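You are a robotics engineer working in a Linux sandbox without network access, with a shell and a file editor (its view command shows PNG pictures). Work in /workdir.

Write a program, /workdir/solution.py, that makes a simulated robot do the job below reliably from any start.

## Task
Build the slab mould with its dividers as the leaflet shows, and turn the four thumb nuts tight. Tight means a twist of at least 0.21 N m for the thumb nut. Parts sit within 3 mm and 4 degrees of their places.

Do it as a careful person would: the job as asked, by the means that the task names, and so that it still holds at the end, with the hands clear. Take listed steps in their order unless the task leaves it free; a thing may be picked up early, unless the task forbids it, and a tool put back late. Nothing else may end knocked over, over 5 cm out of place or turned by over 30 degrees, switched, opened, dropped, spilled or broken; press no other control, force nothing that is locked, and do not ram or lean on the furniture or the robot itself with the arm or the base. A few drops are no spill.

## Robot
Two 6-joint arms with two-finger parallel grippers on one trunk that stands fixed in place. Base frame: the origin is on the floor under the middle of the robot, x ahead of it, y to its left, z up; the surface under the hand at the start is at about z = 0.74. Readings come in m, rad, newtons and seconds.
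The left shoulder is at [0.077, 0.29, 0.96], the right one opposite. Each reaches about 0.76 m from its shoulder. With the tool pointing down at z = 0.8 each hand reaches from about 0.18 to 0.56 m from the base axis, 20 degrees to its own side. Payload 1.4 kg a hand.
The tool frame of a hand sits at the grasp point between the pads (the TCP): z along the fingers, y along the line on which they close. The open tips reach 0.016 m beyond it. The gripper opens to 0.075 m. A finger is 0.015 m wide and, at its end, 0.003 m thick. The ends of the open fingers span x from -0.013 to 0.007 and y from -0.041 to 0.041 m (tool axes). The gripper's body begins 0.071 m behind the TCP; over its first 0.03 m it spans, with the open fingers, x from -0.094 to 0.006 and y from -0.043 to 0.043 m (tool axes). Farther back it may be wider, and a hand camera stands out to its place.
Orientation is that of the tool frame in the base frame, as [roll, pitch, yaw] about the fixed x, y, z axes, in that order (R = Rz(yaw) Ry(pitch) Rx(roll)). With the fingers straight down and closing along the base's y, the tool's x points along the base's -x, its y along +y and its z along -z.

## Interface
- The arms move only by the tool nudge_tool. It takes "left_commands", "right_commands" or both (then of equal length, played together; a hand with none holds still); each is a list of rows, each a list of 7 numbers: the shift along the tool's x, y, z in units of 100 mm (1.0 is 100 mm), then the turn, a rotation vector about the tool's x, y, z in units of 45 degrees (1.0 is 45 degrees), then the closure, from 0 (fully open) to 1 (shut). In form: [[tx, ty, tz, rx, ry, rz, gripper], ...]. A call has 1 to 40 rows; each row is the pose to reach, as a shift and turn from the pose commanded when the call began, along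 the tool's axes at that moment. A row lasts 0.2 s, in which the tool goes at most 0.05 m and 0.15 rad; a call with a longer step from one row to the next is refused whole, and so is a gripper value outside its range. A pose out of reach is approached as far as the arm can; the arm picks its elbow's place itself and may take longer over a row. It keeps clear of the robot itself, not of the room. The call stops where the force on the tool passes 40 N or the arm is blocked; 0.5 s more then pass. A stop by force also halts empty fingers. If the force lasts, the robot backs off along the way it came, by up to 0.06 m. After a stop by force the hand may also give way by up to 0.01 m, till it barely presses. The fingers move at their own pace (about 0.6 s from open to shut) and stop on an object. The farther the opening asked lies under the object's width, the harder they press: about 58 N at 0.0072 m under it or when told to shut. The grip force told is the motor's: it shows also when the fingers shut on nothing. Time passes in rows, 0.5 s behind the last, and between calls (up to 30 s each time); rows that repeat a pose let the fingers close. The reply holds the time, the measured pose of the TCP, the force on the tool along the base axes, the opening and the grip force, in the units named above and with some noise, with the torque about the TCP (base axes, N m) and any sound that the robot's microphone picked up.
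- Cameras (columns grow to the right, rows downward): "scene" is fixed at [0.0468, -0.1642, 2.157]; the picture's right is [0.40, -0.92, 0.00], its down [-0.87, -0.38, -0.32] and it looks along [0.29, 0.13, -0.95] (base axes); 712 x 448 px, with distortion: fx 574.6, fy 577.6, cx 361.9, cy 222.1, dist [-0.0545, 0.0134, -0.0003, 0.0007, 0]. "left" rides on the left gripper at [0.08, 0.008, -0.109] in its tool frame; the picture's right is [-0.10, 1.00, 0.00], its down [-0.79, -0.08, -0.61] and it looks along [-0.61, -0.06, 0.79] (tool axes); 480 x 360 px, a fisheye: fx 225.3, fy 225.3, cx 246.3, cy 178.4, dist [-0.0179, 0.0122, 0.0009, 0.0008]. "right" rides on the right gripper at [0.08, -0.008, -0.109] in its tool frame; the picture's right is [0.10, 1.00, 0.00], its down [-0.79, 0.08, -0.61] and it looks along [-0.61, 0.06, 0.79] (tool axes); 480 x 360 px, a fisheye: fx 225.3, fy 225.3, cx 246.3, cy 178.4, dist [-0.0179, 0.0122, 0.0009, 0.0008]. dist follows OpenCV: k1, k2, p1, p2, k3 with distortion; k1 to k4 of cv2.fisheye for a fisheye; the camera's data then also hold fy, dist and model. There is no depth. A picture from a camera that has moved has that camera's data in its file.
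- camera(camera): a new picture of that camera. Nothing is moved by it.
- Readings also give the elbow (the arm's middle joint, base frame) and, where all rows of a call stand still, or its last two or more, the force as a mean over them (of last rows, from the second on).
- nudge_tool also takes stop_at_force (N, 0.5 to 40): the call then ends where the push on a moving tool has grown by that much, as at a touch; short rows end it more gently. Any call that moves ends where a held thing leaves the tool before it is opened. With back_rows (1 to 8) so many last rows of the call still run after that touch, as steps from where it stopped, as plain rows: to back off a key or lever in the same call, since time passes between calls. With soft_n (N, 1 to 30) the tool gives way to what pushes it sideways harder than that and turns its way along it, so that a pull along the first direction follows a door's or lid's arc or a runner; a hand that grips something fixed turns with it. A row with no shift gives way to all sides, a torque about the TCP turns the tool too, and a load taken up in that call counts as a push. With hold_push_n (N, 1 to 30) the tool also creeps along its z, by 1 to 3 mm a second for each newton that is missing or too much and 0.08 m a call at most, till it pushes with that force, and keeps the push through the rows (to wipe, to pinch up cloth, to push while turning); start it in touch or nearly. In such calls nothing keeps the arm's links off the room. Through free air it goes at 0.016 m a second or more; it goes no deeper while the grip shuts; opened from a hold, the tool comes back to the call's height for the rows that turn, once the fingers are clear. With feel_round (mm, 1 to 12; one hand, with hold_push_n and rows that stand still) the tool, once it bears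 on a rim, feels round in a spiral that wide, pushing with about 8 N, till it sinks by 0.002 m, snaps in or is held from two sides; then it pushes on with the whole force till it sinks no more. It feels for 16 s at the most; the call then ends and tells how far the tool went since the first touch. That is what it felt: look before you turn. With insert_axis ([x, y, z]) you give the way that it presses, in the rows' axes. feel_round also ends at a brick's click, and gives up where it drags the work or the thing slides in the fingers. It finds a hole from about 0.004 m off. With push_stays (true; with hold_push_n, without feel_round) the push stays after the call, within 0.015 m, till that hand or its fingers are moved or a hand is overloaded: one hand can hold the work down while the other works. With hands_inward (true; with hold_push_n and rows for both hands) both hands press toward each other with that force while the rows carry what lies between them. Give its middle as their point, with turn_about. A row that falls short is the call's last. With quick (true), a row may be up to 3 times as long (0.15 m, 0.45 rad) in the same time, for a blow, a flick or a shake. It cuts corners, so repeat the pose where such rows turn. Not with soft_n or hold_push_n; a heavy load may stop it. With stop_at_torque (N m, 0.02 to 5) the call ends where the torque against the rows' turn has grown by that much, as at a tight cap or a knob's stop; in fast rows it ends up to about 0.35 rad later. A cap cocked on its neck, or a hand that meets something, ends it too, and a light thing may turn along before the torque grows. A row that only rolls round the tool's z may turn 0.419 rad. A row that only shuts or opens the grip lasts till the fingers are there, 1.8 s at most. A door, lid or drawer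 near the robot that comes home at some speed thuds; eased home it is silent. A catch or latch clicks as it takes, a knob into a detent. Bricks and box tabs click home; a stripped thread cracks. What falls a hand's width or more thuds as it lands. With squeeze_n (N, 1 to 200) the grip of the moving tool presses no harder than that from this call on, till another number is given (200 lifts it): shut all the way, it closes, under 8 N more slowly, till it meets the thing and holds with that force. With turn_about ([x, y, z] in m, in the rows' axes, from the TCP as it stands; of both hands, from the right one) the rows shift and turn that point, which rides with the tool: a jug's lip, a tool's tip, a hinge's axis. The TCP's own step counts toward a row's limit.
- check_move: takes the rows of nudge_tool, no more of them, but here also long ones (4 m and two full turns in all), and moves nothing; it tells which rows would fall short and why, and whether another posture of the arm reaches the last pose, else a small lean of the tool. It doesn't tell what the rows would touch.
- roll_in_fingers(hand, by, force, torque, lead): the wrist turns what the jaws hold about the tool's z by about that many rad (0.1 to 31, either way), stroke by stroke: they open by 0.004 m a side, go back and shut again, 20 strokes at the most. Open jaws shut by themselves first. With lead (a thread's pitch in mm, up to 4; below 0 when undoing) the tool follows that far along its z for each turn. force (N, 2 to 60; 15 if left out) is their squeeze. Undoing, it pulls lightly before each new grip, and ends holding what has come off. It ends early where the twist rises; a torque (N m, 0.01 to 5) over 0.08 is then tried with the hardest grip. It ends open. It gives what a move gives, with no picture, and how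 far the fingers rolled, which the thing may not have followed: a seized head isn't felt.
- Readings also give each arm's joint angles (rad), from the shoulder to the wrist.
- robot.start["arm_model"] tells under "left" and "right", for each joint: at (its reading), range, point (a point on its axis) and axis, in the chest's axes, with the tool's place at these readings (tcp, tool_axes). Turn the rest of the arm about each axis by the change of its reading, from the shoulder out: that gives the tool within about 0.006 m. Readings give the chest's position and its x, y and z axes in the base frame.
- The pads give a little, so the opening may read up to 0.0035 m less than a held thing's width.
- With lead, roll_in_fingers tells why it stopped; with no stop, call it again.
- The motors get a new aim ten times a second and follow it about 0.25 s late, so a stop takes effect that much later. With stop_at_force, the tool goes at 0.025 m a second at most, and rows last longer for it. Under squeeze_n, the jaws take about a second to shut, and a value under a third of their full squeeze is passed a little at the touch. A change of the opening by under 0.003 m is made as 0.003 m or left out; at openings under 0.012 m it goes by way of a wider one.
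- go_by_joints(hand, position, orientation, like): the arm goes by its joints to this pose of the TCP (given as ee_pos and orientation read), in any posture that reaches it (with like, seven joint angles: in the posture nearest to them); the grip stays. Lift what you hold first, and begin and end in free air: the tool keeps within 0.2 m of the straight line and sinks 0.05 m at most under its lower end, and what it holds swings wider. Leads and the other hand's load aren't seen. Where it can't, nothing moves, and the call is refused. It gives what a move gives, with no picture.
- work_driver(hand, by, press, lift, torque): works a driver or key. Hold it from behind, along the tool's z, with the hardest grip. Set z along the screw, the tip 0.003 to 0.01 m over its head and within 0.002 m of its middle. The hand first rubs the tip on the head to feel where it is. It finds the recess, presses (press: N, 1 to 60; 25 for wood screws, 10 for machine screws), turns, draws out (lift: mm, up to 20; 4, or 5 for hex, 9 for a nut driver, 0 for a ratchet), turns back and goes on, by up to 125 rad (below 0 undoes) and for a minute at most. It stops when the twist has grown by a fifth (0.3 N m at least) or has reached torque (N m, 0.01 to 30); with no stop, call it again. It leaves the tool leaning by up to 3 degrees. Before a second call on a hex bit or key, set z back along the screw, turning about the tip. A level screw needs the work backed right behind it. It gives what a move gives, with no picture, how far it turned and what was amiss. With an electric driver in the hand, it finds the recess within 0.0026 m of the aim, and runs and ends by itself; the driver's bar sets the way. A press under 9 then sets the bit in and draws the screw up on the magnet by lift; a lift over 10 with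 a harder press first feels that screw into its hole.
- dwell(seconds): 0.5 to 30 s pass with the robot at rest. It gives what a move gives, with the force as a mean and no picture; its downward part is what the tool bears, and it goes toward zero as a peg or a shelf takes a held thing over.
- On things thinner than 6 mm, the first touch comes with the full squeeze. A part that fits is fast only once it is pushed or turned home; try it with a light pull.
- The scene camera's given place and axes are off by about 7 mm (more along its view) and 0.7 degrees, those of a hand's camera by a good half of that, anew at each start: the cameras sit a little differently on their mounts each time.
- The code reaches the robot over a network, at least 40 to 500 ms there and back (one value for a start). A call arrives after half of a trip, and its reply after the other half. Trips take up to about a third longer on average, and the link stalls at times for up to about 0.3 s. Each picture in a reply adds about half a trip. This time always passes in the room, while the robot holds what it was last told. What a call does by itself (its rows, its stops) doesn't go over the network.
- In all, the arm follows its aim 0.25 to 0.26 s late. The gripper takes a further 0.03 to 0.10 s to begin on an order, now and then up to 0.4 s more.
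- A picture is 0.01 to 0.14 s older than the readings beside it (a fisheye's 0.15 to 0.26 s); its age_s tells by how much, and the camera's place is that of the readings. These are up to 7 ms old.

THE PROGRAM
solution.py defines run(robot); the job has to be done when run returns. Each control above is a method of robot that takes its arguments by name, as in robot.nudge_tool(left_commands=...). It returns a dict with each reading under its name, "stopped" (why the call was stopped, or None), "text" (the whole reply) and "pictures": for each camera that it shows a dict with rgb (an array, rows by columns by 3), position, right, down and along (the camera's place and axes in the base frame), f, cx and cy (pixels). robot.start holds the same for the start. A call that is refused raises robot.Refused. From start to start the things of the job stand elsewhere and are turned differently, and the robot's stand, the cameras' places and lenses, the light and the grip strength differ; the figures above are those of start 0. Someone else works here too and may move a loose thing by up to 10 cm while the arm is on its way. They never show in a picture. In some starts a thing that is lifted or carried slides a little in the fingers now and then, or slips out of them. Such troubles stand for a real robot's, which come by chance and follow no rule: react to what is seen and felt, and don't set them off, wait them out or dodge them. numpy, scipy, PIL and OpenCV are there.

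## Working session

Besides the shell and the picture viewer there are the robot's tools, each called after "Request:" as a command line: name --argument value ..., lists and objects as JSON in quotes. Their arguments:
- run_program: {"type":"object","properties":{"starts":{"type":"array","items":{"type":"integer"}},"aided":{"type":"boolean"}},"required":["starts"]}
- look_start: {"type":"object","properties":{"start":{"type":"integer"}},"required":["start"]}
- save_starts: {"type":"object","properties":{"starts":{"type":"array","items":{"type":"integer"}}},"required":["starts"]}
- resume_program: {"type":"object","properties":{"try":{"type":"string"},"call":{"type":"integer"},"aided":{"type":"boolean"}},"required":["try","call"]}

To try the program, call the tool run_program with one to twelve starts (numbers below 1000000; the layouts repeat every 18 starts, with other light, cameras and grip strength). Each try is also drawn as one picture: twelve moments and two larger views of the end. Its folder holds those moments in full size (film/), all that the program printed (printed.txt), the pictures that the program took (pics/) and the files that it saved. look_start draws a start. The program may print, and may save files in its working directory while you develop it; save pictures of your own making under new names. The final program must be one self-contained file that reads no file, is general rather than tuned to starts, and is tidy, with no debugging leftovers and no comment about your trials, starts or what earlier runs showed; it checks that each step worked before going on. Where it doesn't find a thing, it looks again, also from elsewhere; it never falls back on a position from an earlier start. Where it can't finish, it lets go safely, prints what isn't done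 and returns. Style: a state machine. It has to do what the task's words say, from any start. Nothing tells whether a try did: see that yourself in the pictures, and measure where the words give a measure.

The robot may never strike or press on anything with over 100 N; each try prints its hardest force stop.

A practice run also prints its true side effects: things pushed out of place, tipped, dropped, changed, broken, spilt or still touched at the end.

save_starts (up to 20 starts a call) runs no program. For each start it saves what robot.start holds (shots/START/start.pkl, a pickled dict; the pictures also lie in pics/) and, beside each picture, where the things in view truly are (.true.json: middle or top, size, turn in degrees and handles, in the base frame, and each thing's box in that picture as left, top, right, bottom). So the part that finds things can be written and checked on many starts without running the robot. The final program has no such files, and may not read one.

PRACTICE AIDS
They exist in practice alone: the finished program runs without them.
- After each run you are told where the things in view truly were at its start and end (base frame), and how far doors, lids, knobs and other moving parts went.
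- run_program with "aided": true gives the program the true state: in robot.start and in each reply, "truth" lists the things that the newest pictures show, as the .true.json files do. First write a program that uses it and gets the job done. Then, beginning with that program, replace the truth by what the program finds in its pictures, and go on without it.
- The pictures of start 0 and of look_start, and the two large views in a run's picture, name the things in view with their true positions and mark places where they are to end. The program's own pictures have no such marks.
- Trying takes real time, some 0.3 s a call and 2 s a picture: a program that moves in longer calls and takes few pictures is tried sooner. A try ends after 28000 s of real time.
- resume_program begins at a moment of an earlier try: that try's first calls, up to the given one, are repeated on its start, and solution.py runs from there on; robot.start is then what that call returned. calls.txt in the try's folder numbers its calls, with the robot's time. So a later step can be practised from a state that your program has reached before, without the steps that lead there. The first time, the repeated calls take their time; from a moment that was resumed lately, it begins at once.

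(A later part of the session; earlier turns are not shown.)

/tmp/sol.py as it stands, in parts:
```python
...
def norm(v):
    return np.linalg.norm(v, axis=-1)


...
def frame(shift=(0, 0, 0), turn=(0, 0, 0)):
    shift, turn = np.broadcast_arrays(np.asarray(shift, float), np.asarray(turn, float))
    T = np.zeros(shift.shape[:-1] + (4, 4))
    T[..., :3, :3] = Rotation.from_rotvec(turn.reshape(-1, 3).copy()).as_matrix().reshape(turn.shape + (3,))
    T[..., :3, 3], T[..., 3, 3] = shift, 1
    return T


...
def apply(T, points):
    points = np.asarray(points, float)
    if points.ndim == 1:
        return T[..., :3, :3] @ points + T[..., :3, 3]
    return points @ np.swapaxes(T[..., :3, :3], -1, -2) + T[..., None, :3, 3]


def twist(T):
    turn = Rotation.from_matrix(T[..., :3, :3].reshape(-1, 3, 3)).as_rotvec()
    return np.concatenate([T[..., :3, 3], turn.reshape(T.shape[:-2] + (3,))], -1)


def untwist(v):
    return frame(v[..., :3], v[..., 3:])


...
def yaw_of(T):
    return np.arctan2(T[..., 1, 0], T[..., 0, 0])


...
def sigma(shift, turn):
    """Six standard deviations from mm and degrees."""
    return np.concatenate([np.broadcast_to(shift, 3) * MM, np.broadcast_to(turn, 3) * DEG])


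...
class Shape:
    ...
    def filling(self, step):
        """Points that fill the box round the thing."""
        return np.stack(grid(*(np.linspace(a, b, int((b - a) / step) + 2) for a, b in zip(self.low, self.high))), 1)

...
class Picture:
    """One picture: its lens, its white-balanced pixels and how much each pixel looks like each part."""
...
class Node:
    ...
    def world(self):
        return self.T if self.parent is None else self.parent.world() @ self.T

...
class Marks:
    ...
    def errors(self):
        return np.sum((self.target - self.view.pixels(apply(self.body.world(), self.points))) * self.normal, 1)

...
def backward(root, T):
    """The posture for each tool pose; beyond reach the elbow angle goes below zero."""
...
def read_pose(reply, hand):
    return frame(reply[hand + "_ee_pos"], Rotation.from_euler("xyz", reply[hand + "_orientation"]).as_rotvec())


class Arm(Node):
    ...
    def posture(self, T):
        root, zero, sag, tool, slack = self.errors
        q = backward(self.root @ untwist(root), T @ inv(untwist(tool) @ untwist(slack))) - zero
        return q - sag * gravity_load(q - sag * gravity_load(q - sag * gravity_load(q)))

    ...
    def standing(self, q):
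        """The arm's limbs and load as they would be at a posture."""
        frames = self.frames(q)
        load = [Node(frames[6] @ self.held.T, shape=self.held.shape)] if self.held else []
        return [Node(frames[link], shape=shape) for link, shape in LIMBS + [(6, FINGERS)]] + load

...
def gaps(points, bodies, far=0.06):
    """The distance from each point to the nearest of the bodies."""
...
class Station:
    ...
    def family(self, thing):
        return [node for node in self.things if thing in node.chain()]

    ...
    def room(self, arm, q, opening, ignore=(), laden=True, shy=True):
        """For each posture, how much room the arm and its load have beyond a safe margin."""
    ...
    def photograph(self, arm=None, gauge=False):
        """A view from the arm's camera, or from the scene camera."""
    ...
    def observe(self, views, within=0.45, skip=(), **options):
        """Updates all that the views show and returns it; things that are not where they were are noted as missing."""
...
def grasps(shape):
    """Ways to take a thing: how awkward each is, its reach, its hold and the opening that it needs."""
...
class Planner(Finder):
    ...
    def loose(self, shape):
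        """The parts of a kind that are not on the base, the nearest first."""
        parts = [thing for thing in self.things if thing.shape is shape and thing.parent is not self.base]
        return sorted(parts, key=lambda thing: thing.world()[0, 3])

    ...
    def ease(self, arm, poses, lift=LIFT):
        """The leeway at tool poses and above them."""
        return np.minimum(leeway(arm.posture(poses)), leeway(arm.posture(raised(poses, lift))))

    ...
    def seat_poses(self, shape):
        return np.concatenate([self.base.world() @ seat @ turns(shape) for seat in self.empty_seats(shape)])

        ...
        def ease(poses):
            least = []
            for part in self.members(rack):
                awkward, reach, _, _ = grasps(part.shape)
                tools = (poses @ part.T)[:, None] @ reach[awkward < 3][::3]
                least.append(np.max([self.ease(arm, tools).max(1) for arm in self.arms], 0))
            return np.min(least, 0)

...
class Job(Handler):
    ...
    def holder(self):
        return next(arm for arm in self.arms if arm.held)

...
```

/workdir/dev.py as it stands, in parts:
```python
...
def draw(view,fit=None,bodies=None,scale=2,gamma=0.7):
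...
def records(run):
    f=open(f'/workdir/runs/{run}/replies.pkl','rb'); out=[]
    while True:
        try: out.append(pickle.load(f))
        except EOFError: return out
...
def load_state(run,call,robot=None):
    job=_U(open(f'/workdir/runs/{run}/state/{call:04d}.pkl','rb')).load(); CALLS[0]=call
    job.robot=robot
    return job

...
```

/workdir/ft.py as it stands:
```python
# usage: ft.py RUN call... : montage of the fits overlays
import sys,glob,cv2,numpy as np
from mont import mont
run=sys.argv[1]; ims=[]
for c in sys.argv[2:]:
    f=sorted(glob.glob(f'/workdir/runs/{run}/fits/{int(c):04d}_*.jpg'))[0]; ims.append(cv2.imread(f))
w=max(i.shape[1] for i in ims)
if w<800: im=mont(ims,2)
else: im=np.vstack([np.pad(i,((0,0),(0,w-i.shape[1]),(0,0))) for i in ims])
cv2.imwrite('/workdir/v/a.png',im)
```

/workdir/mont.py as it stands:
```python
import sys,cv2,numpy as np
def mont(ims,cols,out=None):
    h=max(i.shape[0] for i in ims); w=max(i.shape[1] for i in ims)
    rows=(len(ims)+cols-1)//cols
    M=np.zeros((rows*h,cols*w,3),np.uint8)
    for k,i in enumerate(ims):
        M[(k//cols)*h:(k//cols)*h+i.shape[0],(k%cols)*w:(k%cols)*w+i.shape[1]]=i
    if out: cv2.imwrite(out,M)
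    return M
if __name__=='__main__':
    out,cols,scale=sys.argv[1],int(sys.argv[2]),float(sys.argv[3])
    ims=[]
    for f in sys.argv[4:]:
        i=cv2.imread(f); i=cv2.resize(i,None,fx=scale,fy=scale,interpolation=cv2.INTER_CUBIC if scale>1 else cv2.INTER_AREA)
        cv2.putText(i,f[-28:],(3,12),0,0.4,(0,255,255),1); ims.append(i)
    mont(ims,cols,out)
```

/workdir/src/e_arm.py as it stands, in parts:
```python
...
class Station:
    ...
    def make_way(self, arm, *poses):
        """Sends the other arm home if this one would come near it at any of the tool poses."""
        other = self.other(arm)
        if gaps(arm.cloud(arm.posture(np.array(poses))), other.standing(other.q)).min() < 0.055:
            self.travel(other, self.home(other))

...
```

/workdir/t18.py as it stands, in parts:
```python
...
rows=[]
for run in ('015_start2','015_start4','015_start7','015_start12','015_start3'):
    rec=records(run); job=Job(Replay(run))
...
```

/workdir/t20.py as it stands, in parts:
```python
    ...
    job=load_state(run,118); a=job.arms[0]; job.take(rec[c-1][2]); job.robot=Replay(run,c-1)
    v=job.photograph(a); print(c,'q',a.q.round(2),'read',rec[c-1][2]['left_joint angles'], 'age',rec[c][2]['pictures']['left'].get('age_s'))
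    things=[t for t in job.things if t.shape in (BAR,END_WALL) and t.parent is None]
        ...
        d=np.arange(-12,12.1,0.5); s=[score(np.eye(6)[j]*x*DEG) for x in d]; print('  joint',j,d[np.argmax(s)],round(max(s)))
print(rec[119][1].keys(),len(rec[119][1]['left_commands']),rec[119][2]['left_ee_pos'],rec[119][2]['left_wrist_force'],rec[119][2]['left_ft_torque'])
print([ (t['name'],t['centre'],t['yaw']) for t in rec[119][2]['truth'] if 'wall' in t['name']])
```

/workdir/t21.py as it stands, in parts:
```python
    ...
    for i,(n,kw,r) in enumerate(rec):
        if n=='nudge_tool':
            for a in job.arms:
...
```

```bash
cd /workdir; sed -n 305,372p runs/015_start2/log.txt | grep -v candidate | cut -c1-200; python ft.py 015_start2 238 240 252 451
```

```text
[229] fit 1.2 long :0.87/232 short:0.76/89 short:0.55/56
[231] lowered 1.8 [-0.2  0.9  0.3 -0.1  0.4  0.2] [-3.4  0.3 -0.4] [0.0, 1.2, 0.6]
[234] == check t 418.3
[236] fit 3.7 long :0.68/308 short:0.61/56 thumb:0.00/5
[236] checked long divider True [ 0.9 -0.  -0.3  0.2  0.2  0.1]
[236] == choose t 418.3
[236] == pick t 418.3
[236] grasp long divider [ 0.645 -0.319] right cost 6.4 along 82 tilt 25 lean 0 to [0.44  0.006 0.756] True
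[238] fit 2.3 
[240] fit 1.0 long :0.00/23 thumb:0.77/26
[240]   poor [('long divider', 1.0)]
[240] fit 1.0 thumb:0.77/26
[240] TROUBLE pick the long divider is not where it was
[240] == recover t 427.0
[242] == choose t 431.3
[242] == find t 431.3
[243] viewpoint right 2.71 [-0.23  0.84  0.88  1.07  0.46 -0.95]
[245] fit 1.7 end w:0.20/54 thumb:0.07/14 thumb:0.07/29
[245]   poor [('end wall', 0.99), ('thumb nut', 0.48), ('thumb nut', 0.22)]
[245]   locate rack 0.37 [100]
[245]   locate rack 0.5 [128]
[245] == choose t 435.0
[245] == find t 435.0
[246] viewpoint right 2.69 [-0.53  0.48  1.68  1.38  1.01 -1.07]
[248] fit 4.8 long :0.53/121 end w:0.43/46 thumb:0.31/26
[248]   poor [('thumb nut', 0.88)]
[248] fit 4.6 long :0.55/121 end w:0.40/47
[248]   locate thumb nut 0.45 [28]
[248]   locate thumb nut 0.21 [6]
[248]   locate thumb nut 0.29 [8]
[248]   locate thumb nut 0.21 [6]
[248] viewpoint left 2.52 [-0.9   0.96  0.8   0.58 -0.24  0.16]
[250] fit 4.4 long :0.33/181 clamp:0.20/20 thumb:0.43/21
[250]   poor [('long divider', 0.69), ('clamp bar', 1.0)]
[250] fit 1.3 thumb:0.68/22
[250]   locate thumb nut 0.71 [74]
[250] == choose t 444.8
[250] == pick t 444.8
[250] grasp long divider [ 0.647 -0.327] right cost 3.6 along -56 tilt 25 lean 0 to [0.44  0.006 0.756] True
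[252] fit 1.1 long :0.00/162
[252]   poor [('long divider', 0.0)]
[252] fit 1.1 
[252] TROUBLE pick the long divider is not where it was
[252] == recover t 448.8
[255] == choose t 454.7
[255] == find t 454.7
[256] viewpoint right 3.38 [-0.18  1.22  0.16  1.54  0.33 -0.87]
[257] fit 3.1 thumb:0.72/29
```

View /workdir/v/a.png

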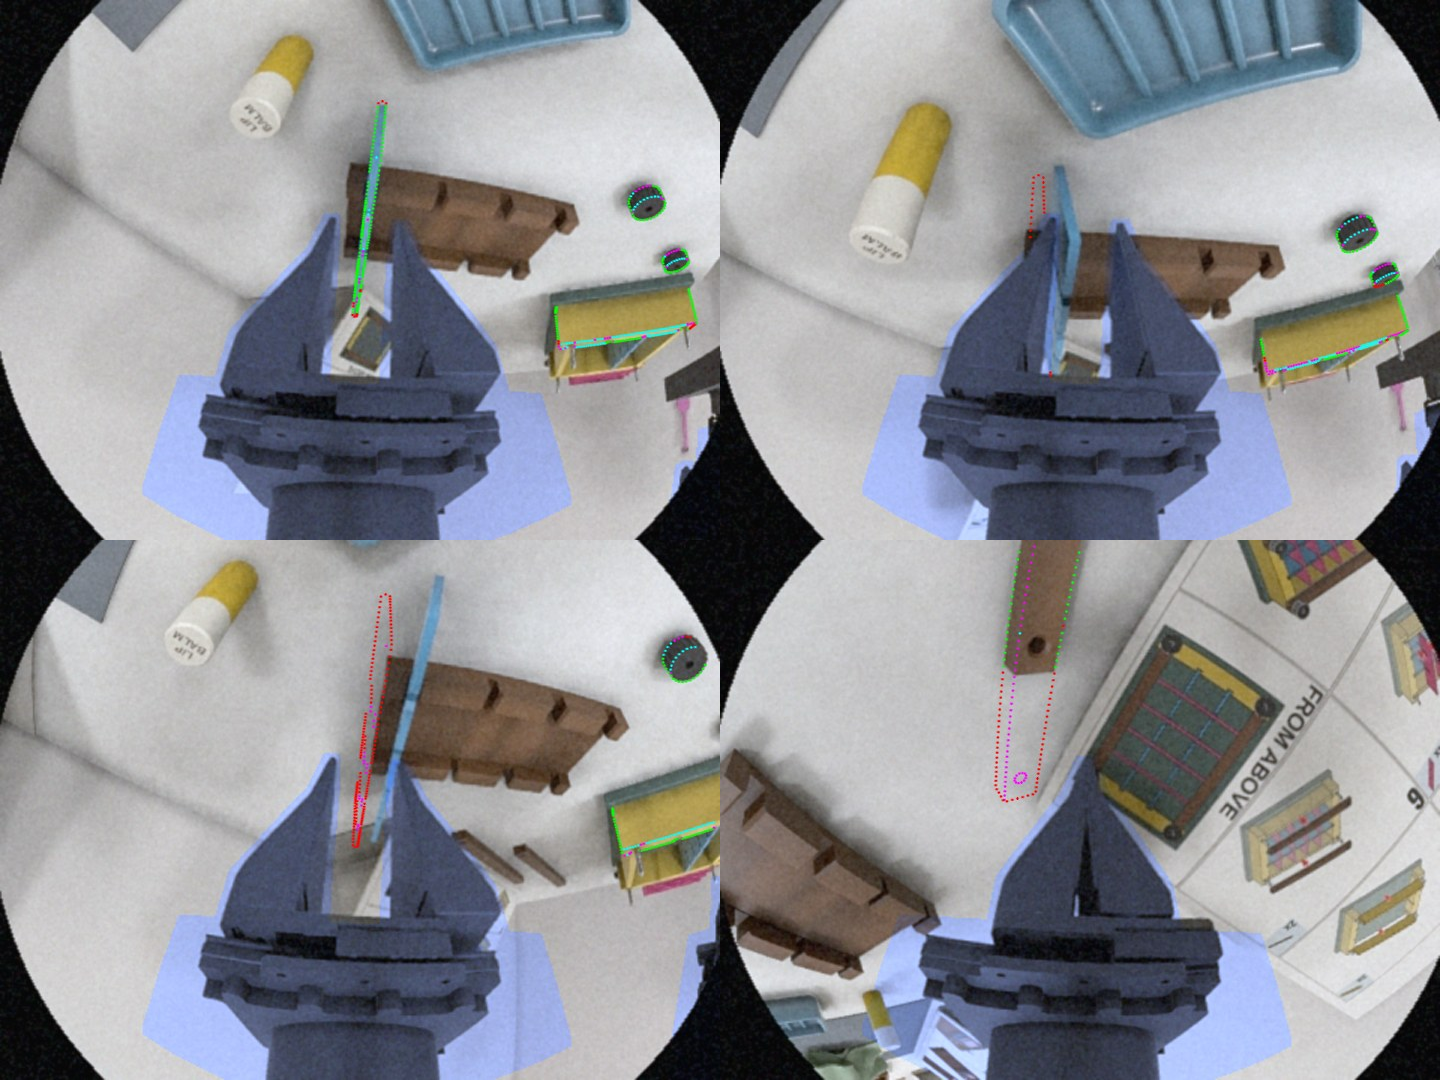

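```bash
cd /workdir; export OMP_NUM_THREADS=1 OPENBLAS_NUM_THREADS=1; cat > tt.py <<'E'
# usage: tt.py RUN name from to : truth of things by name, and arm readings
import sys
from dev import *
run,name,a,b=sys.argv[1],sys.argv[2],int(sys.argv[3]),int(sys.argv[4])
R=records(run)
for i in range(a,min(b+1,len(R))):
    n,kw,r=R[i]
    s=f'{i} {n[:5]} '
    if n=='camera':
        c=kw['camera']; s+=c+' '
        if c!='scene': s+=str(np.round(r['pictures'][c]['position'],4))
    else:
        for h in SIDES:
            if h+'_commands' in kw: s+=f"{h} n={len(kw[h+'_commands'])} t={r['t']} {r[h+'_ee_pos']} F{r[h+'_wrist_force']} w{r[h+'_gripper_width']} q{np.round(backward(frame((0.06,0.3*SIDES[h],0.96)),read_pose(r,h)),2)} "
    s+=' '.join(f"{t['centre']}/{t['yaw']}/{t['tilt']}" for t in r.get('truth',[]) if name in t['name']) if n=='camera' else ''
    print(s)
E
python tt.py 015_start2 "long div" 236 243
```

```text
236 camer right [ 0.3985 -0.1434  0.8955][0.388, 0.0, 0.778]/-91.0/0 [0.636, -0.327, 0.768]/-122.0/0
237 nudge right n=13 t=424.1 [0.5912, -0.3984, 0.8257] F[1.2, 0.3, 1.3] w0.0264 q[-0.23  1.2   0.33  1.46  0.38 -1.18] 
238 camer right [ 0.5324 -0.5013  0.8941][0.388, 0.0, 0.778]/-91.0/0 [0.636, -0.327, 0.768]/-122.0/0
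239 nudge right n=5 t=427.0 [0.5667, -0.3889, 0.7704] F[-1.2, 0.6, -0.1] w0.0264 q[-0.23  1.4   0.14  1.61  0.4  -1.18] 
240 camer right [ 0.5243 -0.497   0.8421][0.388, 0.0, 0.778]/-91.0/0 [0.628, -0.327, 0.775]/-126.0/11
241 nudge left n=1 t=429.5 [0.2651, 0.0599, 1.0001] F[-0.7, 1.6, 0.1] w0.0 q[-1.05  0.18  1.33  1.63  0.59 -1.37] right n=1 t=429.5 [0.5752, -0.3936, 0.7721] F[-1.5, 1.3, 0.7] w0.0264 q[-0.23  1.4   0.12  1.59  0.4  -1.18] 
242 nudge right n=4 t=431.3 [0.5505, -0.3885, 0.7617] F[-1.1, 0.0, 0.7] w0.0264 q[-0.23  1.4   0.18  1.64  0.39 -1.18] 
243 camer scene [0.388, 0.0, 0.778]/-91.0/0 [0.617, -0.326, 0.769]/-135.0/0
```

```bash
cd /workdir; export OMP_NUM_THREADS=1 OPENBLAS_NUM_THREADS=1; cat > t22.py <<'E'
import sys
from dev import *
run,c0,c1=sys.argv[1],int(sys.argv[2]),int(sys.argv[3])
job=load_state(run,c0); R=records(run)
aim={a.hand:a.aim for a in job.arms}; root={a.hand:a.root for a in job.arms}
print({a.hand:(a.errors[1]/DEG).round(1) for a in job.arms},{a.hand:(a.errors[2]/DEG).round(2) for a in job.arms})
for i in range(c0+1,c1+1):
    n,kw,r=R[i]
    if n=='camera':
        c=kw['camera']
        if c!='scene':
            a=[a for a in job.arms if a.hand==c][0]; T=Picture(r['pictures'][c]).given@inv(a.mount); print(i,'cam',c,T[:3,3].round(4),backward(root[c],T).round(3))
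        continue
    for h in SIDES:
        if h+'_commands' in kw:
            rows=np.array(kw[h+'_commands'])[:,:6]/np.repeat([10,4/np.pi],3)
            P=aim[h]@untwist(rows)
            if len(sys.argv)>4:
                for p in P: print('      ',p[:3,3].round(4),backward(root[h],p).round(3))
            aim[h]=P[-1]
            print(i,h,'aim',aim[h][:3,3].round(4),backward(root[h],aim[h]).round(3),'read',r[h+'_ee_pos'],backward(root[h],read_pose(r,h)).round(3),r[h+'_joint angles'],r['t'])
E
python t22.py 015_start2 236 242 v
```

```text
{'left': array([ 1. ,  0.2, -0.1,  2.2, -0.1,  0.7]), 'right': array([ 0.9,  0.5,  0.2, -2.8, -0. , -1.5])} {'left': array([ 0.  ,  0.04,  0.01,  0.43, -0.44,  0.  ]), 'right': array([ 0.  ,  0.04, -0.02,  0.42, -0.47,  0.  ])}
       [ 0.3967 -0.029   0.851 ] [ 0.61   0.58   1.351  0.965  0.369 -0.849]
       [ 0.4291 -0.0524  0.8679] [ 0.527  0.597  1.254  1.041  0.371 -0.883]
       [ 0.4612 -0.0804  0.8773] [ 0.44   0.635  1.152  1.106  0.372 -0.917]
       [ 0.4906 -0.1122  0.8833] [ 0.353  0.682  1.051  1.165  0.374 -0.952]
       [ 0.5166 -0.1471  0.8865] [ 0.267  0.733  0.951  1.22   0.376 -0.986]
       [ 0.5389 -0.1847  0.8873] [ 0.183  0.788  0.852  1.271  0.378 -1.02 ]
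       [ 0.5571 -0.2244  0.8858] [ 0.099  0.846  0.754  1.319  0.379 -1.054]
       [ 0.5711 -0.2655  0.8816] [ 0.017  0.908  0.659  1.362  0.381 -1.087]
       [ 0.5809 -0.3074  0.8744] [-0.063  0.974  0.565  1.401  0.383 -1.119]
       [ 0.5866 -0.3491  0.8628] [-0.141  1.046  0.474  1.433  0.384 -1.15 ]
       [ 0.589  -0.387   0.8419] [-0.21   1.13   0.394  1.447  0.386 -1.177]
       [ 0.5901 -0.3955  0.8224] [-0.224  1.177  0.376  1.43   0.386 -1.183]
       [ 0.5901 -0.3955  0.8224] [-0.224  1.177  0.376  1.43   0.386 -1.183]
237 right aim [ 0.5901 -0.3955  0.8224] [-0.224  1.177  0.376  1.43   0.386 -1.183] read [0.5912, -0.3984, 0.8257] [-0.226  1.195  0.328  1.459  0.376 -1.177] [-0.227, 1.197, 0.0, 0.564, 1.222, 1.196, -1.176] 424.1
238 cam right [ 0.59   -0.3998  0.8258] [-0.23   1.185  0.348  1.45   0.377 -1.181]
       [ 0.5918 -0.3938  0.8126] [-0.224  1.246  0.279  1.478  0.398 -1.183]
       [ 0.5857 -0.3906  0.7948] [-0.225  1.34   0.16   1.557  0.408 -1.183]
       [ 0.5733 -0.3876  0.779 ] [-0.225  1.371  0.16   1.587  0.41  -1.183]
       [ 0.5669 -0.386   0.7715] [-0.225  1.387  0.16   1.602  0.41  -1.183]
       [ 0.5669 -0.386   0.7715] [-0.225  1.387  0.16   1.602  0.41  -1.183]
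239 right aim [ 0.5669 -0.386   0.7715] [-0.225  1.387  0.16   1.602  0.41  -1.183] read [0.5667, -0.3889, 0.7704] [-0.227  1.399  0.138  1.611  0.401 -1.179] [-0.227, 1.412, 0.0, 0.353, 1.384, 1.169, -1.178] 427.0
240 cam right [ 0.5725 -0.3915  0.7726] [-0.229  1.385  0.158  1.579  0.401 -1.183]
       [0.2654 0.061  1.    ] [-1.043  0.176  1.331  1.632  0.592 -1.372]
241 left aim [0.2654 0.061  1.    ] [-1.043  0.176  1.331  1.632  0.592 -1.372] read [0.2651, 0.0599, 1.0001] [-1.045  0.178  1.328  1.632  0.591 -1.372] [1.045, 0.178, 0.0, 1.569, 1.391, 2.162, 1.372] 429.5
       [ 0.5725 -0.3915  0.7726] [-0.229  1.385  0.158  1.579  0.401 -1.183]
241 right aim [ 0.5725 -0.3915  0.7726] [-0.229  1.385  0.158  1.579  0.401 -1.183] read [0.5752, -0.3936, 0.7721] [-0.231  1.402  0.124  1.585  0.396 -1.181] [-0.23, 1.407, 0.0, 0.354, 1.349, 1.175, -1.182] 429.5
       [ 0.5636 -0.3894  0.7678] [-0.229  1.394  0.16   1.607  0.401 -1.183]
       [ 0.5473 -0.3856  0.7558] [-0.229  1.422  0.16   1.653  0.401 -1.183]
       [ 0.544  -0.3848  0.76  ] [-0.229  1.415  0.16   1.674  0.401 -1.183]
       [ 0.544  -0.3848  0.76  ] [-0.229  1.415  0.16   1.674  0.401 -1.183]
242 right aim [ 0.544  -0.3848  0.76  ] [-0.229  1.415  0.16   1.674  0.401 -1.183] read [0.5505, -0.3885, 0.7617] [-0.231  1.398  0.181  1.636  0.394 -1.183] [-0.23, 1.401, 0.0, 0.415, 1.398, 1.178, -1.183] 431.3
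```

```bash
cd /workdir; export OMP_NUM_THREADS=1 OPENBLAS_NUM_THREADS=1; cat > rk.py <<'E'
# replay from a checkpoint; draw racks at given calls
import sys,dev
from dev import *
def grab(run,calls,fn):
    out=[]
    states=sorted(int(f[-8:-4]) for f in glob.glob(f'/workdir/runs/{run}/state/*.pkl'))
    R=records(run)
    for c in calls:
        s=min(x for x in states if x>=c)
        job=load_state(run,s); r=R[c][2]; name=R[c][1]['camera']
        arm=[a for a in job.arms if a.hand==name]; arm=arm[0] if arm else None
        class Rb:
            def camera(s,camera): return r
        job.robot=Rb(); v=job.photograph(arm)
        out.append(fn(job,v))
    return out
if __name__=='__main__':
    def fn(job,v):
        job.observe([v]); return draw(v,bodies=[t for t in job.things],scale=2)
    ims=[]
    for a in sys.argv[1:]:
        run,c=a.split(':'); ims+=grab(run,[int(c)],fn)
    cv2.imwrite('v/a.png',mont(ims,2))
E
python - <<'E'
from dev import *
for run in ('015_start1','015_start7'):
    R=records(run); print(run,[(i,r[1]['camera'][0]) for i,r in enumerate(R) if r[0]=='camera' and (i<20 or 205<i<275)])
E
grep "grasp" runs/015_start7/log.txt | cut -c1-80; ls runs/015_start1/state | head -5
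```

```text
015_start1 [(2, 'l'), (4, 'l'), (6, 'l'), (8, 'r'), (10, 'r'), (12, 'r'), (13, 's'), (15, 'l'), (17, 'l'), (207, 'l'), (209, 'l'), (211, 'l'), (213, 'r'), (215, 'r'), (217, 'r'), (218, 's'), (220, 's'), (222, 'r'), (224, 'l'), (226, 'l'), (228, 'l'), (230, 'l'), (232, 'r'), (234, 'r'), (236, 'r'), (237, 's'), (239, 's'), (241, 'r'), (243, 'l'), (247, 's'), (248, 'r'), (249, 'l'), (253, 's'), (254, 'r'), (256, 'l'), (260, 's'), (261, 'r'), (263, 'l')]
015_start7 [(2, 'l'), (4, 'l'), (6, 'l'), (8, 'r'), (10, 'r'), (12, 'r'), (13, 's'), (15, 'r'), (17, 'r'), (206, 'r'), (207, 'l'), (211, 'r'), (212, 'l'), (218, 'l'), (219, 'r'), (221, 'r'), (223, 'r'), (230, 'r'), (231, 'l'), (234, 'r'), (235, 'l'), (240, 'r'), (241, 'l'), (247, 'l'), (248, 'r'), (250, 'l'), (252, 'l'), (259, 'l'), (260, 'r'), (263, 'l'), (264, 'r'), (269, 'l'), (270, 'r')]
[13] grasp thumb nut [0.339 0.036] right cost 0.6 along -1 tilt 10 lean 0 to [ 0
[27] grasp thumb nut [ 0.342 -0.035] right cost 0.5 along 0 tilt 5 lean 0 to [ 0
[60] grasp end wall [0.55  0.312] left cost 0.4 along 1 tilt 5 lean 0 to [0.415 
[86] grasp end wall [0.628 0.322] left cost 3.8 along 30 tilt 0 lean 16 to [0.54
[101] grasp end wall [0.545 0.291] left cost 1.1 along -2 tilt 20 lean 0 to [ 0.
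[129] grasp side wall [ 0.449 -0.231] right cost 0.3 along 1 tilt 10 lean 0 to [
[159] grasp side wall [ 0.493 -0.236] right cost 1.3 along 20 tilt 25 lean 0 to 
[189] grasp long divider [ 0.538 -0.243] right cost 0.4 along 1 tilt 10 lean 0 t
[219] grasp long divider [ 0.583 -0.252] right cost 1.7 along 11 tilt 25 lean 0 
[248] grasp short divider [0.403 0.245] left cost 0.2 along -1 tilt 10 lean 0 to
[277] grasp short divider [0.416 0.282] left cost 0.3 along -1 tilt 10 lean 0 to
[306] grasp short divider [0.43 0.32] left cost 0.3 along -1 tilt 10 lean 0 to [
[334] grasp short divider [0.444 0.357] left cost 0.4 along -7 tilt 15 lean 0 to
[374] grasp clamp bar [0.597 0.081] left cost 1.6 along 14 tilt 35 lean 0 to [0.
[413] grasp clamp bar [0.622 0.055] left cost 2.2 along 15 tilt 40 lean 0 to [0.
[438] grasp thumb nut [ 0.417 -0.145] right cost 0.2 along 1 tilt 10 lean 0 to [
0000.pkl
0013.pkl
0019.pkl
0021.pkl
0027.pkl
```

```bash
cd /workdir; export OMP_NUM_THREADS=1 OPENBLAS_NUM_THREADS=1; python rk.py 015_start1:15 015_start7:221 015_start7:250 015_start7:336
```

```text
[19] fit 0.9 short:0.75/52 short:0.65/20 short:0.70/20 short:0.70/57 end w:0.38/24 clamp:0.73/15
[19]   poor [('end wall', 1.0)]
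[19] fit 0.7 short:0.79/52 short:0.65/20 short:0.70/20 short:0.68/57 clamp:0.73/15
[228] fit 1.0 side :0.08/1 long :0.00/73 thumb:0.69/26 thumb:0.77/26
[228]   poor [('long divider', 0.09)]
[228] fit 1.0 side :0.08/1 thumb:0.69/26 thumb:0.77/26
[255] fit 1.2 side :0.73/49 short:0.30/64 clamp:0.00/7
[255]   poor [('short divider', 1.0)]
[255] fit 1.0 side :0.76/49 clamp:0.00/7
[341] fit 0.6 base:0.76/148 side :0.51/45 short:0.31/13 short:0.38/13 short:0.59/49 short:0.00/58
[341]   poor [('short divider', 1.0), ('short divider', 1.0), ('short divider', 0.7)]
[341] fit 0.6 base:0.76/148 side :0.51/45 short:0.59/49
```

View /workdir/v/a.png

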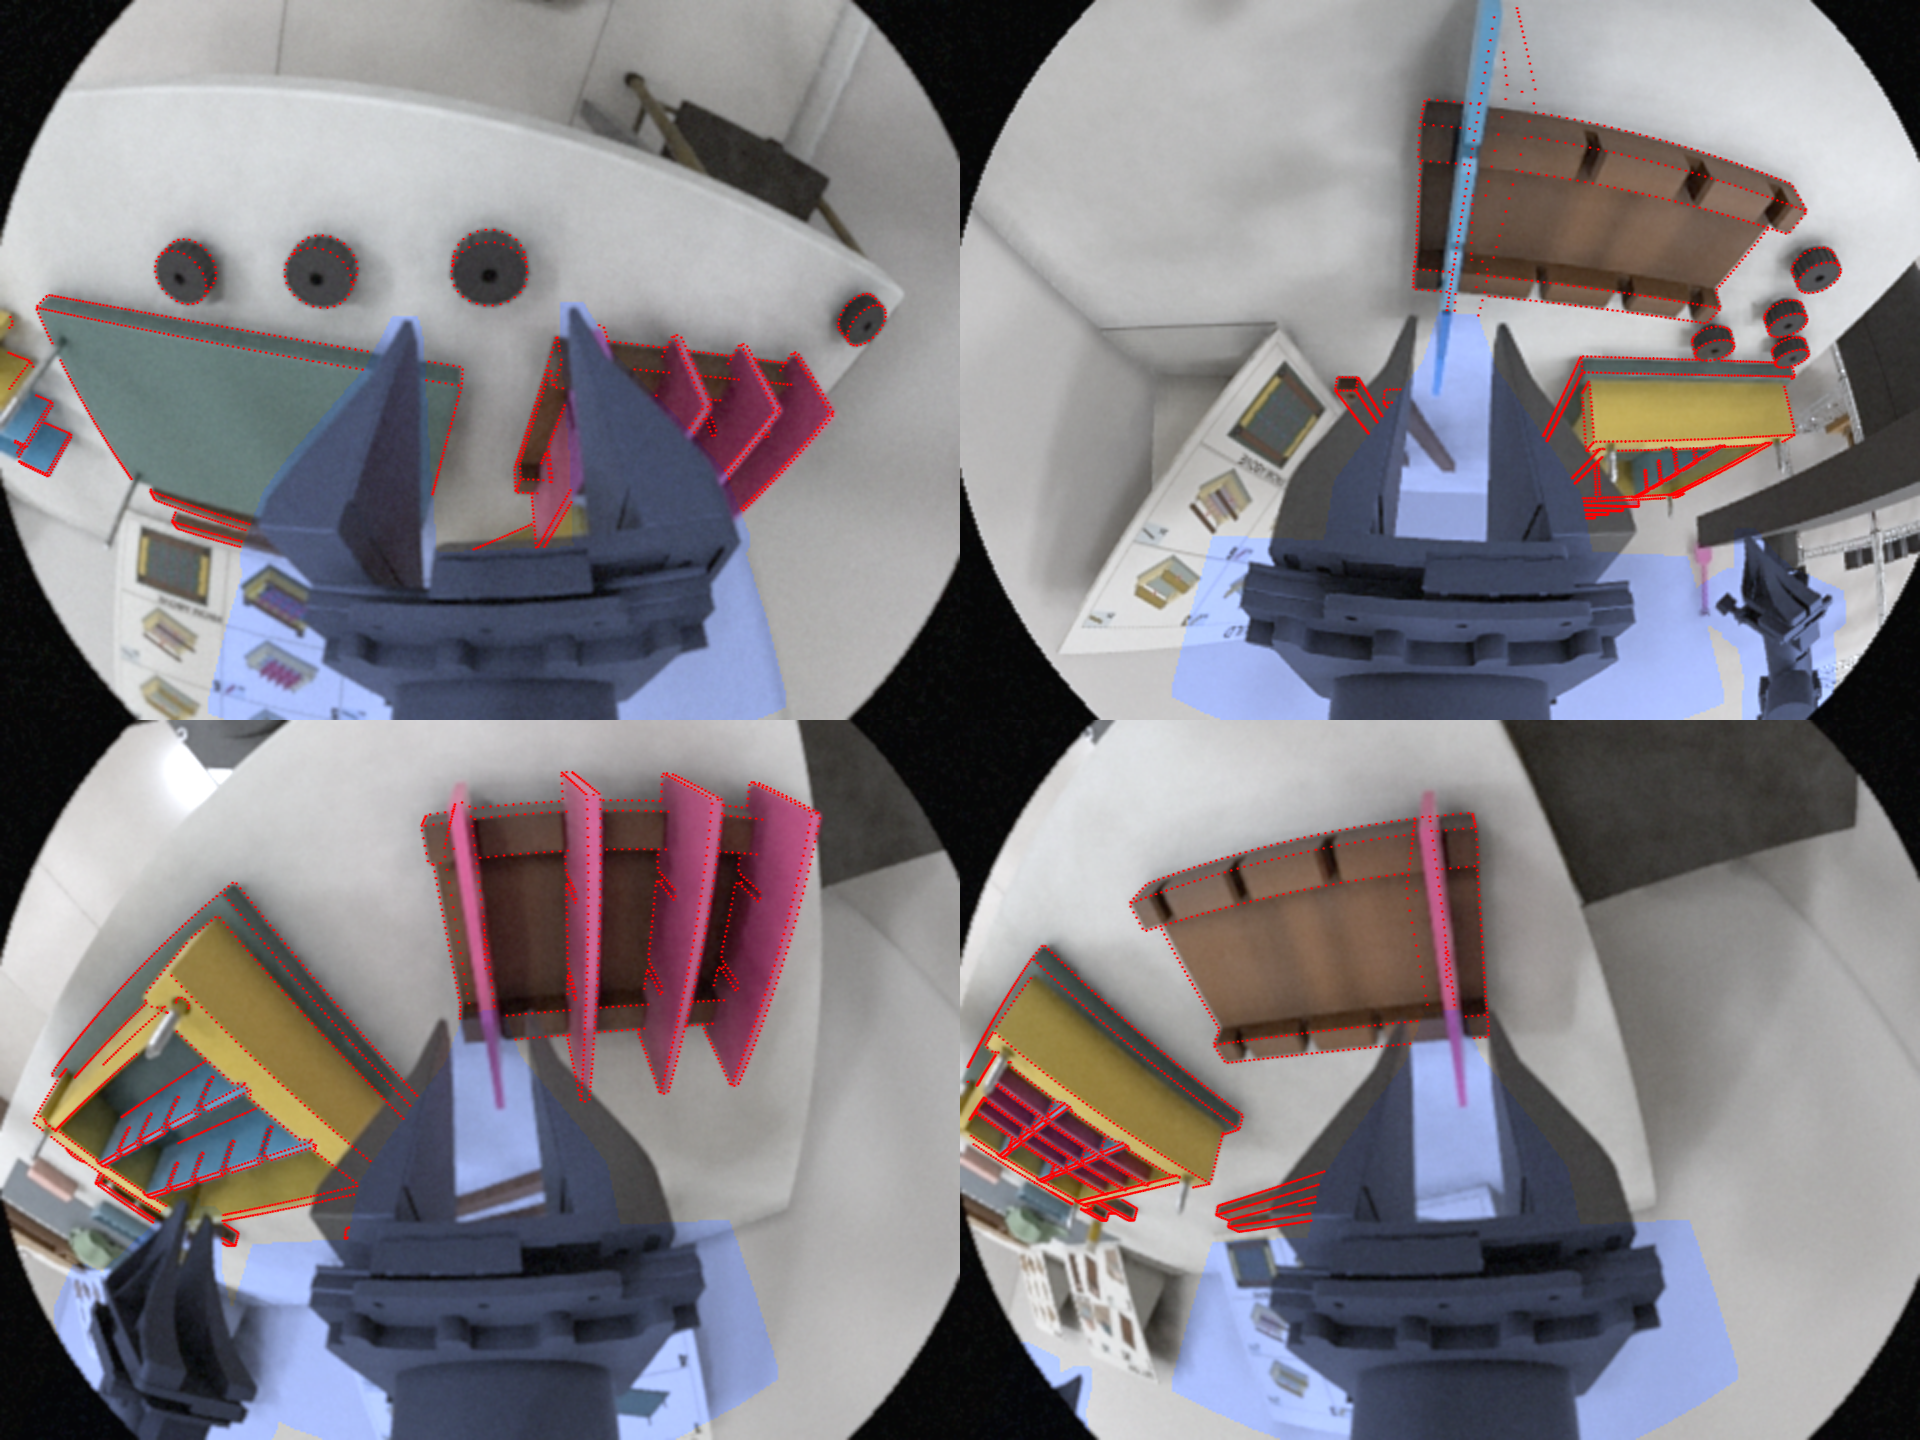

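```bash
cd /workdir; export OMP_NUM_THREADS=1 OPENBLAS_NUM_THREADS=1; grep "grasp\|goal\|dragged" runs/015_start9/log.txt | tail -2 | cut -c1-150;  grep "goal\|dragged" runs/015_start5/log.txt | cut -c1-150; grep -h "meet the other" runs/015*/log.txt | cut -c1-10; grep -l "meet the other" runs/015*/log.txt;  python - <<'E'
from dev import *
job=load_state('015_start9',369); arm=job.holder()
places=job.seat_poses(arm.held.shape); tools=places@inv(arm.held.T)
print(job.ease(arm,tools,HOVER[arm.held.shape]).round(3), arm.span)
for t in tools:
    q=arm.posture(t); print(job.room(arm,q,arm.span+0.008,[],laden=False,shy=False), job.room(arm,q,0.016,[],laden=False,shy=False))
print(twist(inv(job.grasp.hold)@inv(arm.held.T))/sigma(1,1))
for t in job.family(job.base): print(t.shape.name,(twist(t.T)/sigma(1,1)).round(1))
job=load_state('015_start5',209)
for t in job.things: print(t.shape.name,t.world()[:3,3].round(3),round(yaw_of(t.world())/DEG))
p=job.loose(SIDE_WALL)[0]; aw,reach,hold,op=grasps(SIDE_WALL)
for a in job.arms: e=job.ease(a,p.world()@reach); print(a.hand,e.max(),(e>0.04).sum())
E
```

```text
[333] grasp short divider [0.441 0.203] left cost 0.6 along -8 tilt 20 lean 0 to [ 0.39  -0.077  0.756] True
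[361] grasp short divider [0.455 0.24 ] left cost 1.1 along -14 tilt 25 lean 0 to [ 0.39  -0.117  0.756] True
[13] goal base [0.542 0.106] 96 [0.437 0.076] 90
[28] goal base [0.543 0.104] 96 [0.437 0.076] 90
[43] goal base [0.544 0.104] 96 [0.437 0.076] 90
[58] goal base [0.544 0.103] 96 [0.437 0.076] 90
[71] dragged [array([-11.2,  -0.5,  -0.9]), array([-11.4,  -3.2,  -2.3])] [[2.4, 2.6, 2.2], [5.1, -0.2, 2.6]]
[72] dragged [array([-12.3,  -1.2,  -0.9]), array([-13.8,  -6.6,  -2.7])] [[3.1, 2.2, 1.3], [5.3, -0.4, 1.0]]
[77] goal rack [ 0.571 -0.185] -92 [ 0.553 -0.185] -104
[86] dragged [array([-6.5,  2.6, -0.3])] [[2.1, -0.3, -0.1]]
[87] dragged [array([-8. ,  1.4, -0.6])] [[1.7, -0.6, 0.3]]
[-0.719  0.253] 0.0033
0.02531663465082657 0.02531663465082657
-0.0004681760089399233 -0.0004703966658047608
[ 0.74031745  0.          1.05007103 -0.         -0.17560565 -0.        ]
base [390.4 -56.8 740.1  -0.    0.   89.8]
side wall [   0.5   74.9   15.9    0.1    0.  -179.8]
side wall [   0.8  -73.2   15.9   -0.1    0.2 -179.9]
long divider [  -0.3   25.1   16.6    0.1   -0.3 -179.9]
long divider [ -0.2 -22.9  16.4   0.1  -0.1   0.1]
short divider [ 60.2   0.7  16.7  -0.3  -0.2 -90.3]
short divider [ 20.5   0.7  16.6  -0.1   0.2 -90.3]
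short divider [-20.1   0.7  16.7  -0.8   0.4 -90.4]
end wall [-110.6    0.2   16.1   -0.4    0.2  -90. ]
end wall [109.8   0.8  15.9  -0.2   0.1  90.1]
base [0.44  0.079 0.74 ] 91
rack [ 0.557 -0.183  0.74 ] -103
side wall [0.365 0.078 0.756] -90
side wall [ 0.535 -0.178  0.746] -103
long divider [ 0.579 -0.188  0.746] -103
long divider [ 0.623 -0.198  0.746] -103
rack [0.463 0.352 0.74 ] -166
short divider [0.448 0.41  0.746] -166
short divider [0.457 0.371 0.746] -166
short divider [0.468 0.333 0.746] -166
short divider [0.477 0.293 0.746] -166
end wall [ 0.44  -0.032  0.756] 1
end wall [0.438 0.188 0.756] -179
clamp bar [0.727 0.098 0.74 ] 90
clamp bar [0.687 0.059 0.74 ] 87
thumb nut [ 0.445 -0.116  0.74 ] -46
thumb nut [ 0.386 -0.187  0.74 ] -50
thumb nut [ 0.437 -0.167  0.74 ] 17
thumb nut [ 0.395 -0.133  0.74 ] 0
left -0.3968610721953202 0
right 0.8922479236434456 373
```

```bash
cd /workdir; cat t15.py dry.sh fake.py | head -90
```

```text
# offline dry run of the planner on true layouts
from fake import *
LOG[0]=open('/dev/null','w')
def dry(n):
    st=fake(n,Job); st.first_places={t:t.world() for t in st.things}; st.map_table([]) if 0 else None
    c=np.vstack([apply(t.world(),t.shape.filling(1)) for t in st.things])[:,:2]; st.patch=c.min(0),c.max(0)
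    x,y=max((t.T[0,3],t.T[1,3]) for t in st.things if t.shape is BAR)
    st.obstacles=FURNITURE+[Node(frame((x+0.028,y,TABLE),(0,12*DEG,0)),shape=Shape('leaflet',boxes=[(0,99,-225,225,0,330)]))]
    out=[]; ims=[paint(canvas(),sorted(st.things,key=lambda t:t.world()[2,3]))]; slow=0
    def drag(thing,handles,goal):
        for h,arms in handles:
            g=st.choose_grasp(h,(goal@inv(thing.world())@h.world())[None],arms=arms)
            if g is None: raise Trouble('no handle')
        out.append(f'drag {thing.shape.name} {((goal-thing.T)[:2,3]/MM).round()} {wrap(yaw_of(goal)-yaw_of(thing.T))/DEG:.0f} ->{goal[:2,3].round(3)}'); thing.T=goal
    st.drag=drag; state='choose'
    try:
      for k in range(90):
        t0=time.time()
        if state in('choose','arrange'):
            if state=='choose' and len(st.arranged)==3 and not st.loose(NUT) and len(st.twists)==len([t for t in st.things if t.shape is NUT]): break
            state=getattr(st,state)()
            if len(st.arranged)==3 and len(ims)==1: ims.append(paint(canvas(),sorted(st.things,key=lambda t:t.world()[2,3])))
        elif state=='pick':
            g=st.grasp; lean=norm(twist(inv(g.hold)@g.reach)[3:])/DEG
            if st.spot is not None or g.cost>2.5: out.append(f"{'stage ' if st.spot is not None else ''}{g.thing.shape.name[:5]} {g.cost:.1f}"+(f' lean{lean:.0f}' if lean>1 else ''))
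            g.thing.parent,g.thing.T=(None,g.place) if st.spot is not None else (st.base,inv(st.base.world())@g.place); state='choose'
        elif state=='fetch':
            b=st.loose(BAR)[0]; a,sw,o=st.goal; out.append(f'hook {a.hand[0]} {wrap(yaw_of(o)-yaw_of(b.T))/DEG:.0f} p{180-tilt_of(sw[0])/DEG:.0f}'); b.T=o; st.goal=None; state='choose'
        elif state=='screw':
            nut=next(t for t in st.things if t.shape is NUT and t.parent is st.base and t not in st.twists); a,s=st.choose_strokes(nut); st.twists[nut]=1
            out.append(f'{len(s)*5}/{180-tilt_of(s[0])/DEG:.0f}'); state='choose'
        else: break
        slow=max(slow,time.time()-t0)
    except Trouble as e: out.append(f'TROUBLE {e}')
    print(n,f'[{slow:.0f}s]',' | '.join(out),flush=True); cv2.imwrite(f'v/dry{n}.png',np.hstack(ims))
for n in map(int,sys.argv[1:]): dry(n)
export OMP_NUM_THREADS=1 OPENBLAS_NUM_THREADS=1; (python3 t15.py 0 1 2 3 4 5 6 7 8 > v/d0.txt 2>&1 & python3 t15.py 9 10 11 12 13 14 15 16 17 > v/d1.txt 2>&1; wait); tail -n 12 v/d0.txt v/d1.txt
from dev import *
from lay import true_things,canvas,paint,px
class FakeRobot:
    def __init__(s,n): s.start=pickle.load(open(f'/workdir/shots/{n}/start.pkl','rb'))
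def fake(n,cls=None):
    st=(cls or Handler)(FakeRobot(n)); th=true_things(n)
    st.base=[t for t in th if t.shape is BASE][0]
    for rack,loads in RACK_LOADS.items():
        parts=[t for t in th if t.shape in [s for s,_ in loads]]
        c=np.mean([t.T[:3,3] for t in parts],0); yaw=yaw_of(parts[0].T)
        if len(parts)<4: print('rack incomplete',n)
        r=Node(planar(c[0],c[1],TABLE,yaw),None,rack); th.append(r)
        for t in parts: t.attach(r)
    st.things=th
    for a in st.arms: a.q=st.home(a); a.aim=forward(a.root,a.q)[6]; a.T=a.frames(a.q)[6]
    return st
```

```bash
cd /workdir; export OMP_NUM_THREADS=1 OPENBLAS_NUM_THREADS=1; python - <<'E'
from dev import *
job=load_state('015_start3',13); L,Rr=job.arms
for a in job.arms: a.errors*=0
def mygap(r):
    qs={a:backward(a.root,read_pose(r,a.hand)) for a in job.arms}
    out=[]
    for l in L.standing(qs[L]):
        for m in Rr.standing(qs[Rr]):
            out.append((gaps(apply(l.T,l.shape.filling(0.01)),[m],0.2).min(),l.shape.name,m.shape.name))
    return min(out)
for run in sorted(os.listdir('runs')):
    if run[:3] not in('014','015'): continue
    R=records(run); best=(1,)
    for i,(n,kw,r) in enumerate(R):
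        if n=='nudge_tool':
            if 'other arm' in r['text']:
                k=r['text'].index('other arm'); print(run,i,mygap(r),r['text'][max(k-150,0):k+60].replace('\n','|'))
            elif norm(np.array(r['left_ee_pos'])-r['right_ee_pos'])<0.25 and i%3==0:
                best=min(best,mygap(r)+(i,))
    print(run,'closest without cut',best)
E
```

```text
014_start0 closest without cut (np.float64(0.021311742766692718), 'wrist link', 'gripper', 243)
014_start12 436 (np.float64(-0.03364739794367719), 'fingers', 'forearm') , 2.054, -0.902]|right_elbow: [0.293, -0.182, 1.0669]|right hand out of reach, approached as far as the arm can: row 2 (row 2: the arm would meet the other arm; short by 0.014 m and 0.0 rad)|right joints allow 
014_start12 closest without cut (np.float64(0.03422432869305812), 'fingers', 'gripper', 417)
014_start15 closest without cut (1,)
014_start5 closest without cut (np.float64(0.04592012865094468), 'camera', 'fingers', 123)
015_start1 244 (np.float64(0.052138083912354284), 'gripper', 'wrist link') .0, 0.0, 0.0], [0.0, 1.0, 0.0], [0.0, 0.0, 1.0]]|stops so far: 2, the hardest at 44 N|stopped in row 7 (left hand): the arm was blocked (arm near the other arm); the commanded pose is now the measured one
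015_start1 250 (np.float64(0.03357185287745878), 'wrist link', 'wrist link') .009, 1.723, 0.391]|left_elbow: [0.087, 0.2806, 1.224]|left hand out of reach, approached as far as the arm can: row 4 (row 4: the arm would meet the other arm; short by 0.015 m and 0.0 rad)|right_ee_pos: [0.36
015_start1 257 (np.float64(0.03501643134831582), 'wrist link', 'wrist link') 0.965, 1.726, 0.38]|left_elbow: [0.087, 0.28, 1.224]|left hand out of reach, approached as far as the arm can: row 10 (row 10: the arm would meet the other arm; short by 0.019 m and 0.0 rad)|right_ee_pos: [0.37
015_start1 264 (np.float64(0.03247942697353569), 'wrist link', 'wrist link') 988, 1.728, 0.405]|left_elbow: [0.091, 0.2779, 1.2231]|left hand out of reach, approached as far as the arm can: row 6 (row 6: the arm would meet the other arm; short by 0.005 m and 0.0 rad)|right_ee_pos: [0.37
015_start1 closest without cut (np.float64(0.022814108474254215), 'gripper', 'gripper', 255)
015_start10 closest without cut (np.float64(0.03571865320585873), 'gripper', 'fingers', 282)
015_start12 closest without cut (np.float64(0.02524613420213872), 'fingers', 'gripper', 192)
015_start15 closest without cut (np.float64(0.02481697327927003), 'gripper', 'camera', 231)
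015_start2 closest without cut (np.float64(0.03720892493448626), 'wrist link', 'fingers', 321)
015_start3 146 (np.float64(0.015311552793355651), 'fingers', 'wrist link') , 1.508, -0.768]|right_elbow: [0.138, -0.229, 1.21]|right hand out of reach, approached as far as the arm can: row 22 (row 22: the arm would meet the other arm; short by 0.011 m and 0.017 rad)|right joints allo
015_start3 149 (np.float64(0.014583874558819647), 'fingers', 'wrist link') 1.504, -0.784]|right_elbow: [0.1381, -0.2269, 1.2089]|right hand out of reach, approached as far as the arm can: row 3 (row 3: the arm would meet the other arm; short by 0.011 m and 0.017 rad)|right joints allo
015_start3 closest without cut (np.float64(0.018323537479933552), 'fingers', 'wrist link', 492)
015_start4 closest without cut (np.float64(0.008867241191096737), 'fingers', 'fingers', 678)
015_start5 closest without cut (np.float64(0.04075109389260409), 'fingers', 'gripper', 189)
015_start6 393 (np.float64(0.010319706736727916), 'gripper', 'fingers') , 1.133, -0.977]|right_elbow: [0.13, -0.2929, 1.2188]|right hand out of reach, approached as far as the arm can: row 2 (row 2: the arm would meet the other arm; short by 0.034 m and 0.105 rad)|right joints allo
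015_start6 closest without cut (np.float64(0.016206050787422925), 'gripper', 'gripper', 399)
015_start7 closest without cut (np.float64(0.034751340166708396), 'fingers', 'gripper', 441)
015_start8 closest without cut (np.float64(0.03994280862844963), 'gripper', 'fingers', 114)
015_start9 closest without cut (np.float64(0.008216052896829725), 'fingers', 'gripper', 183)
```

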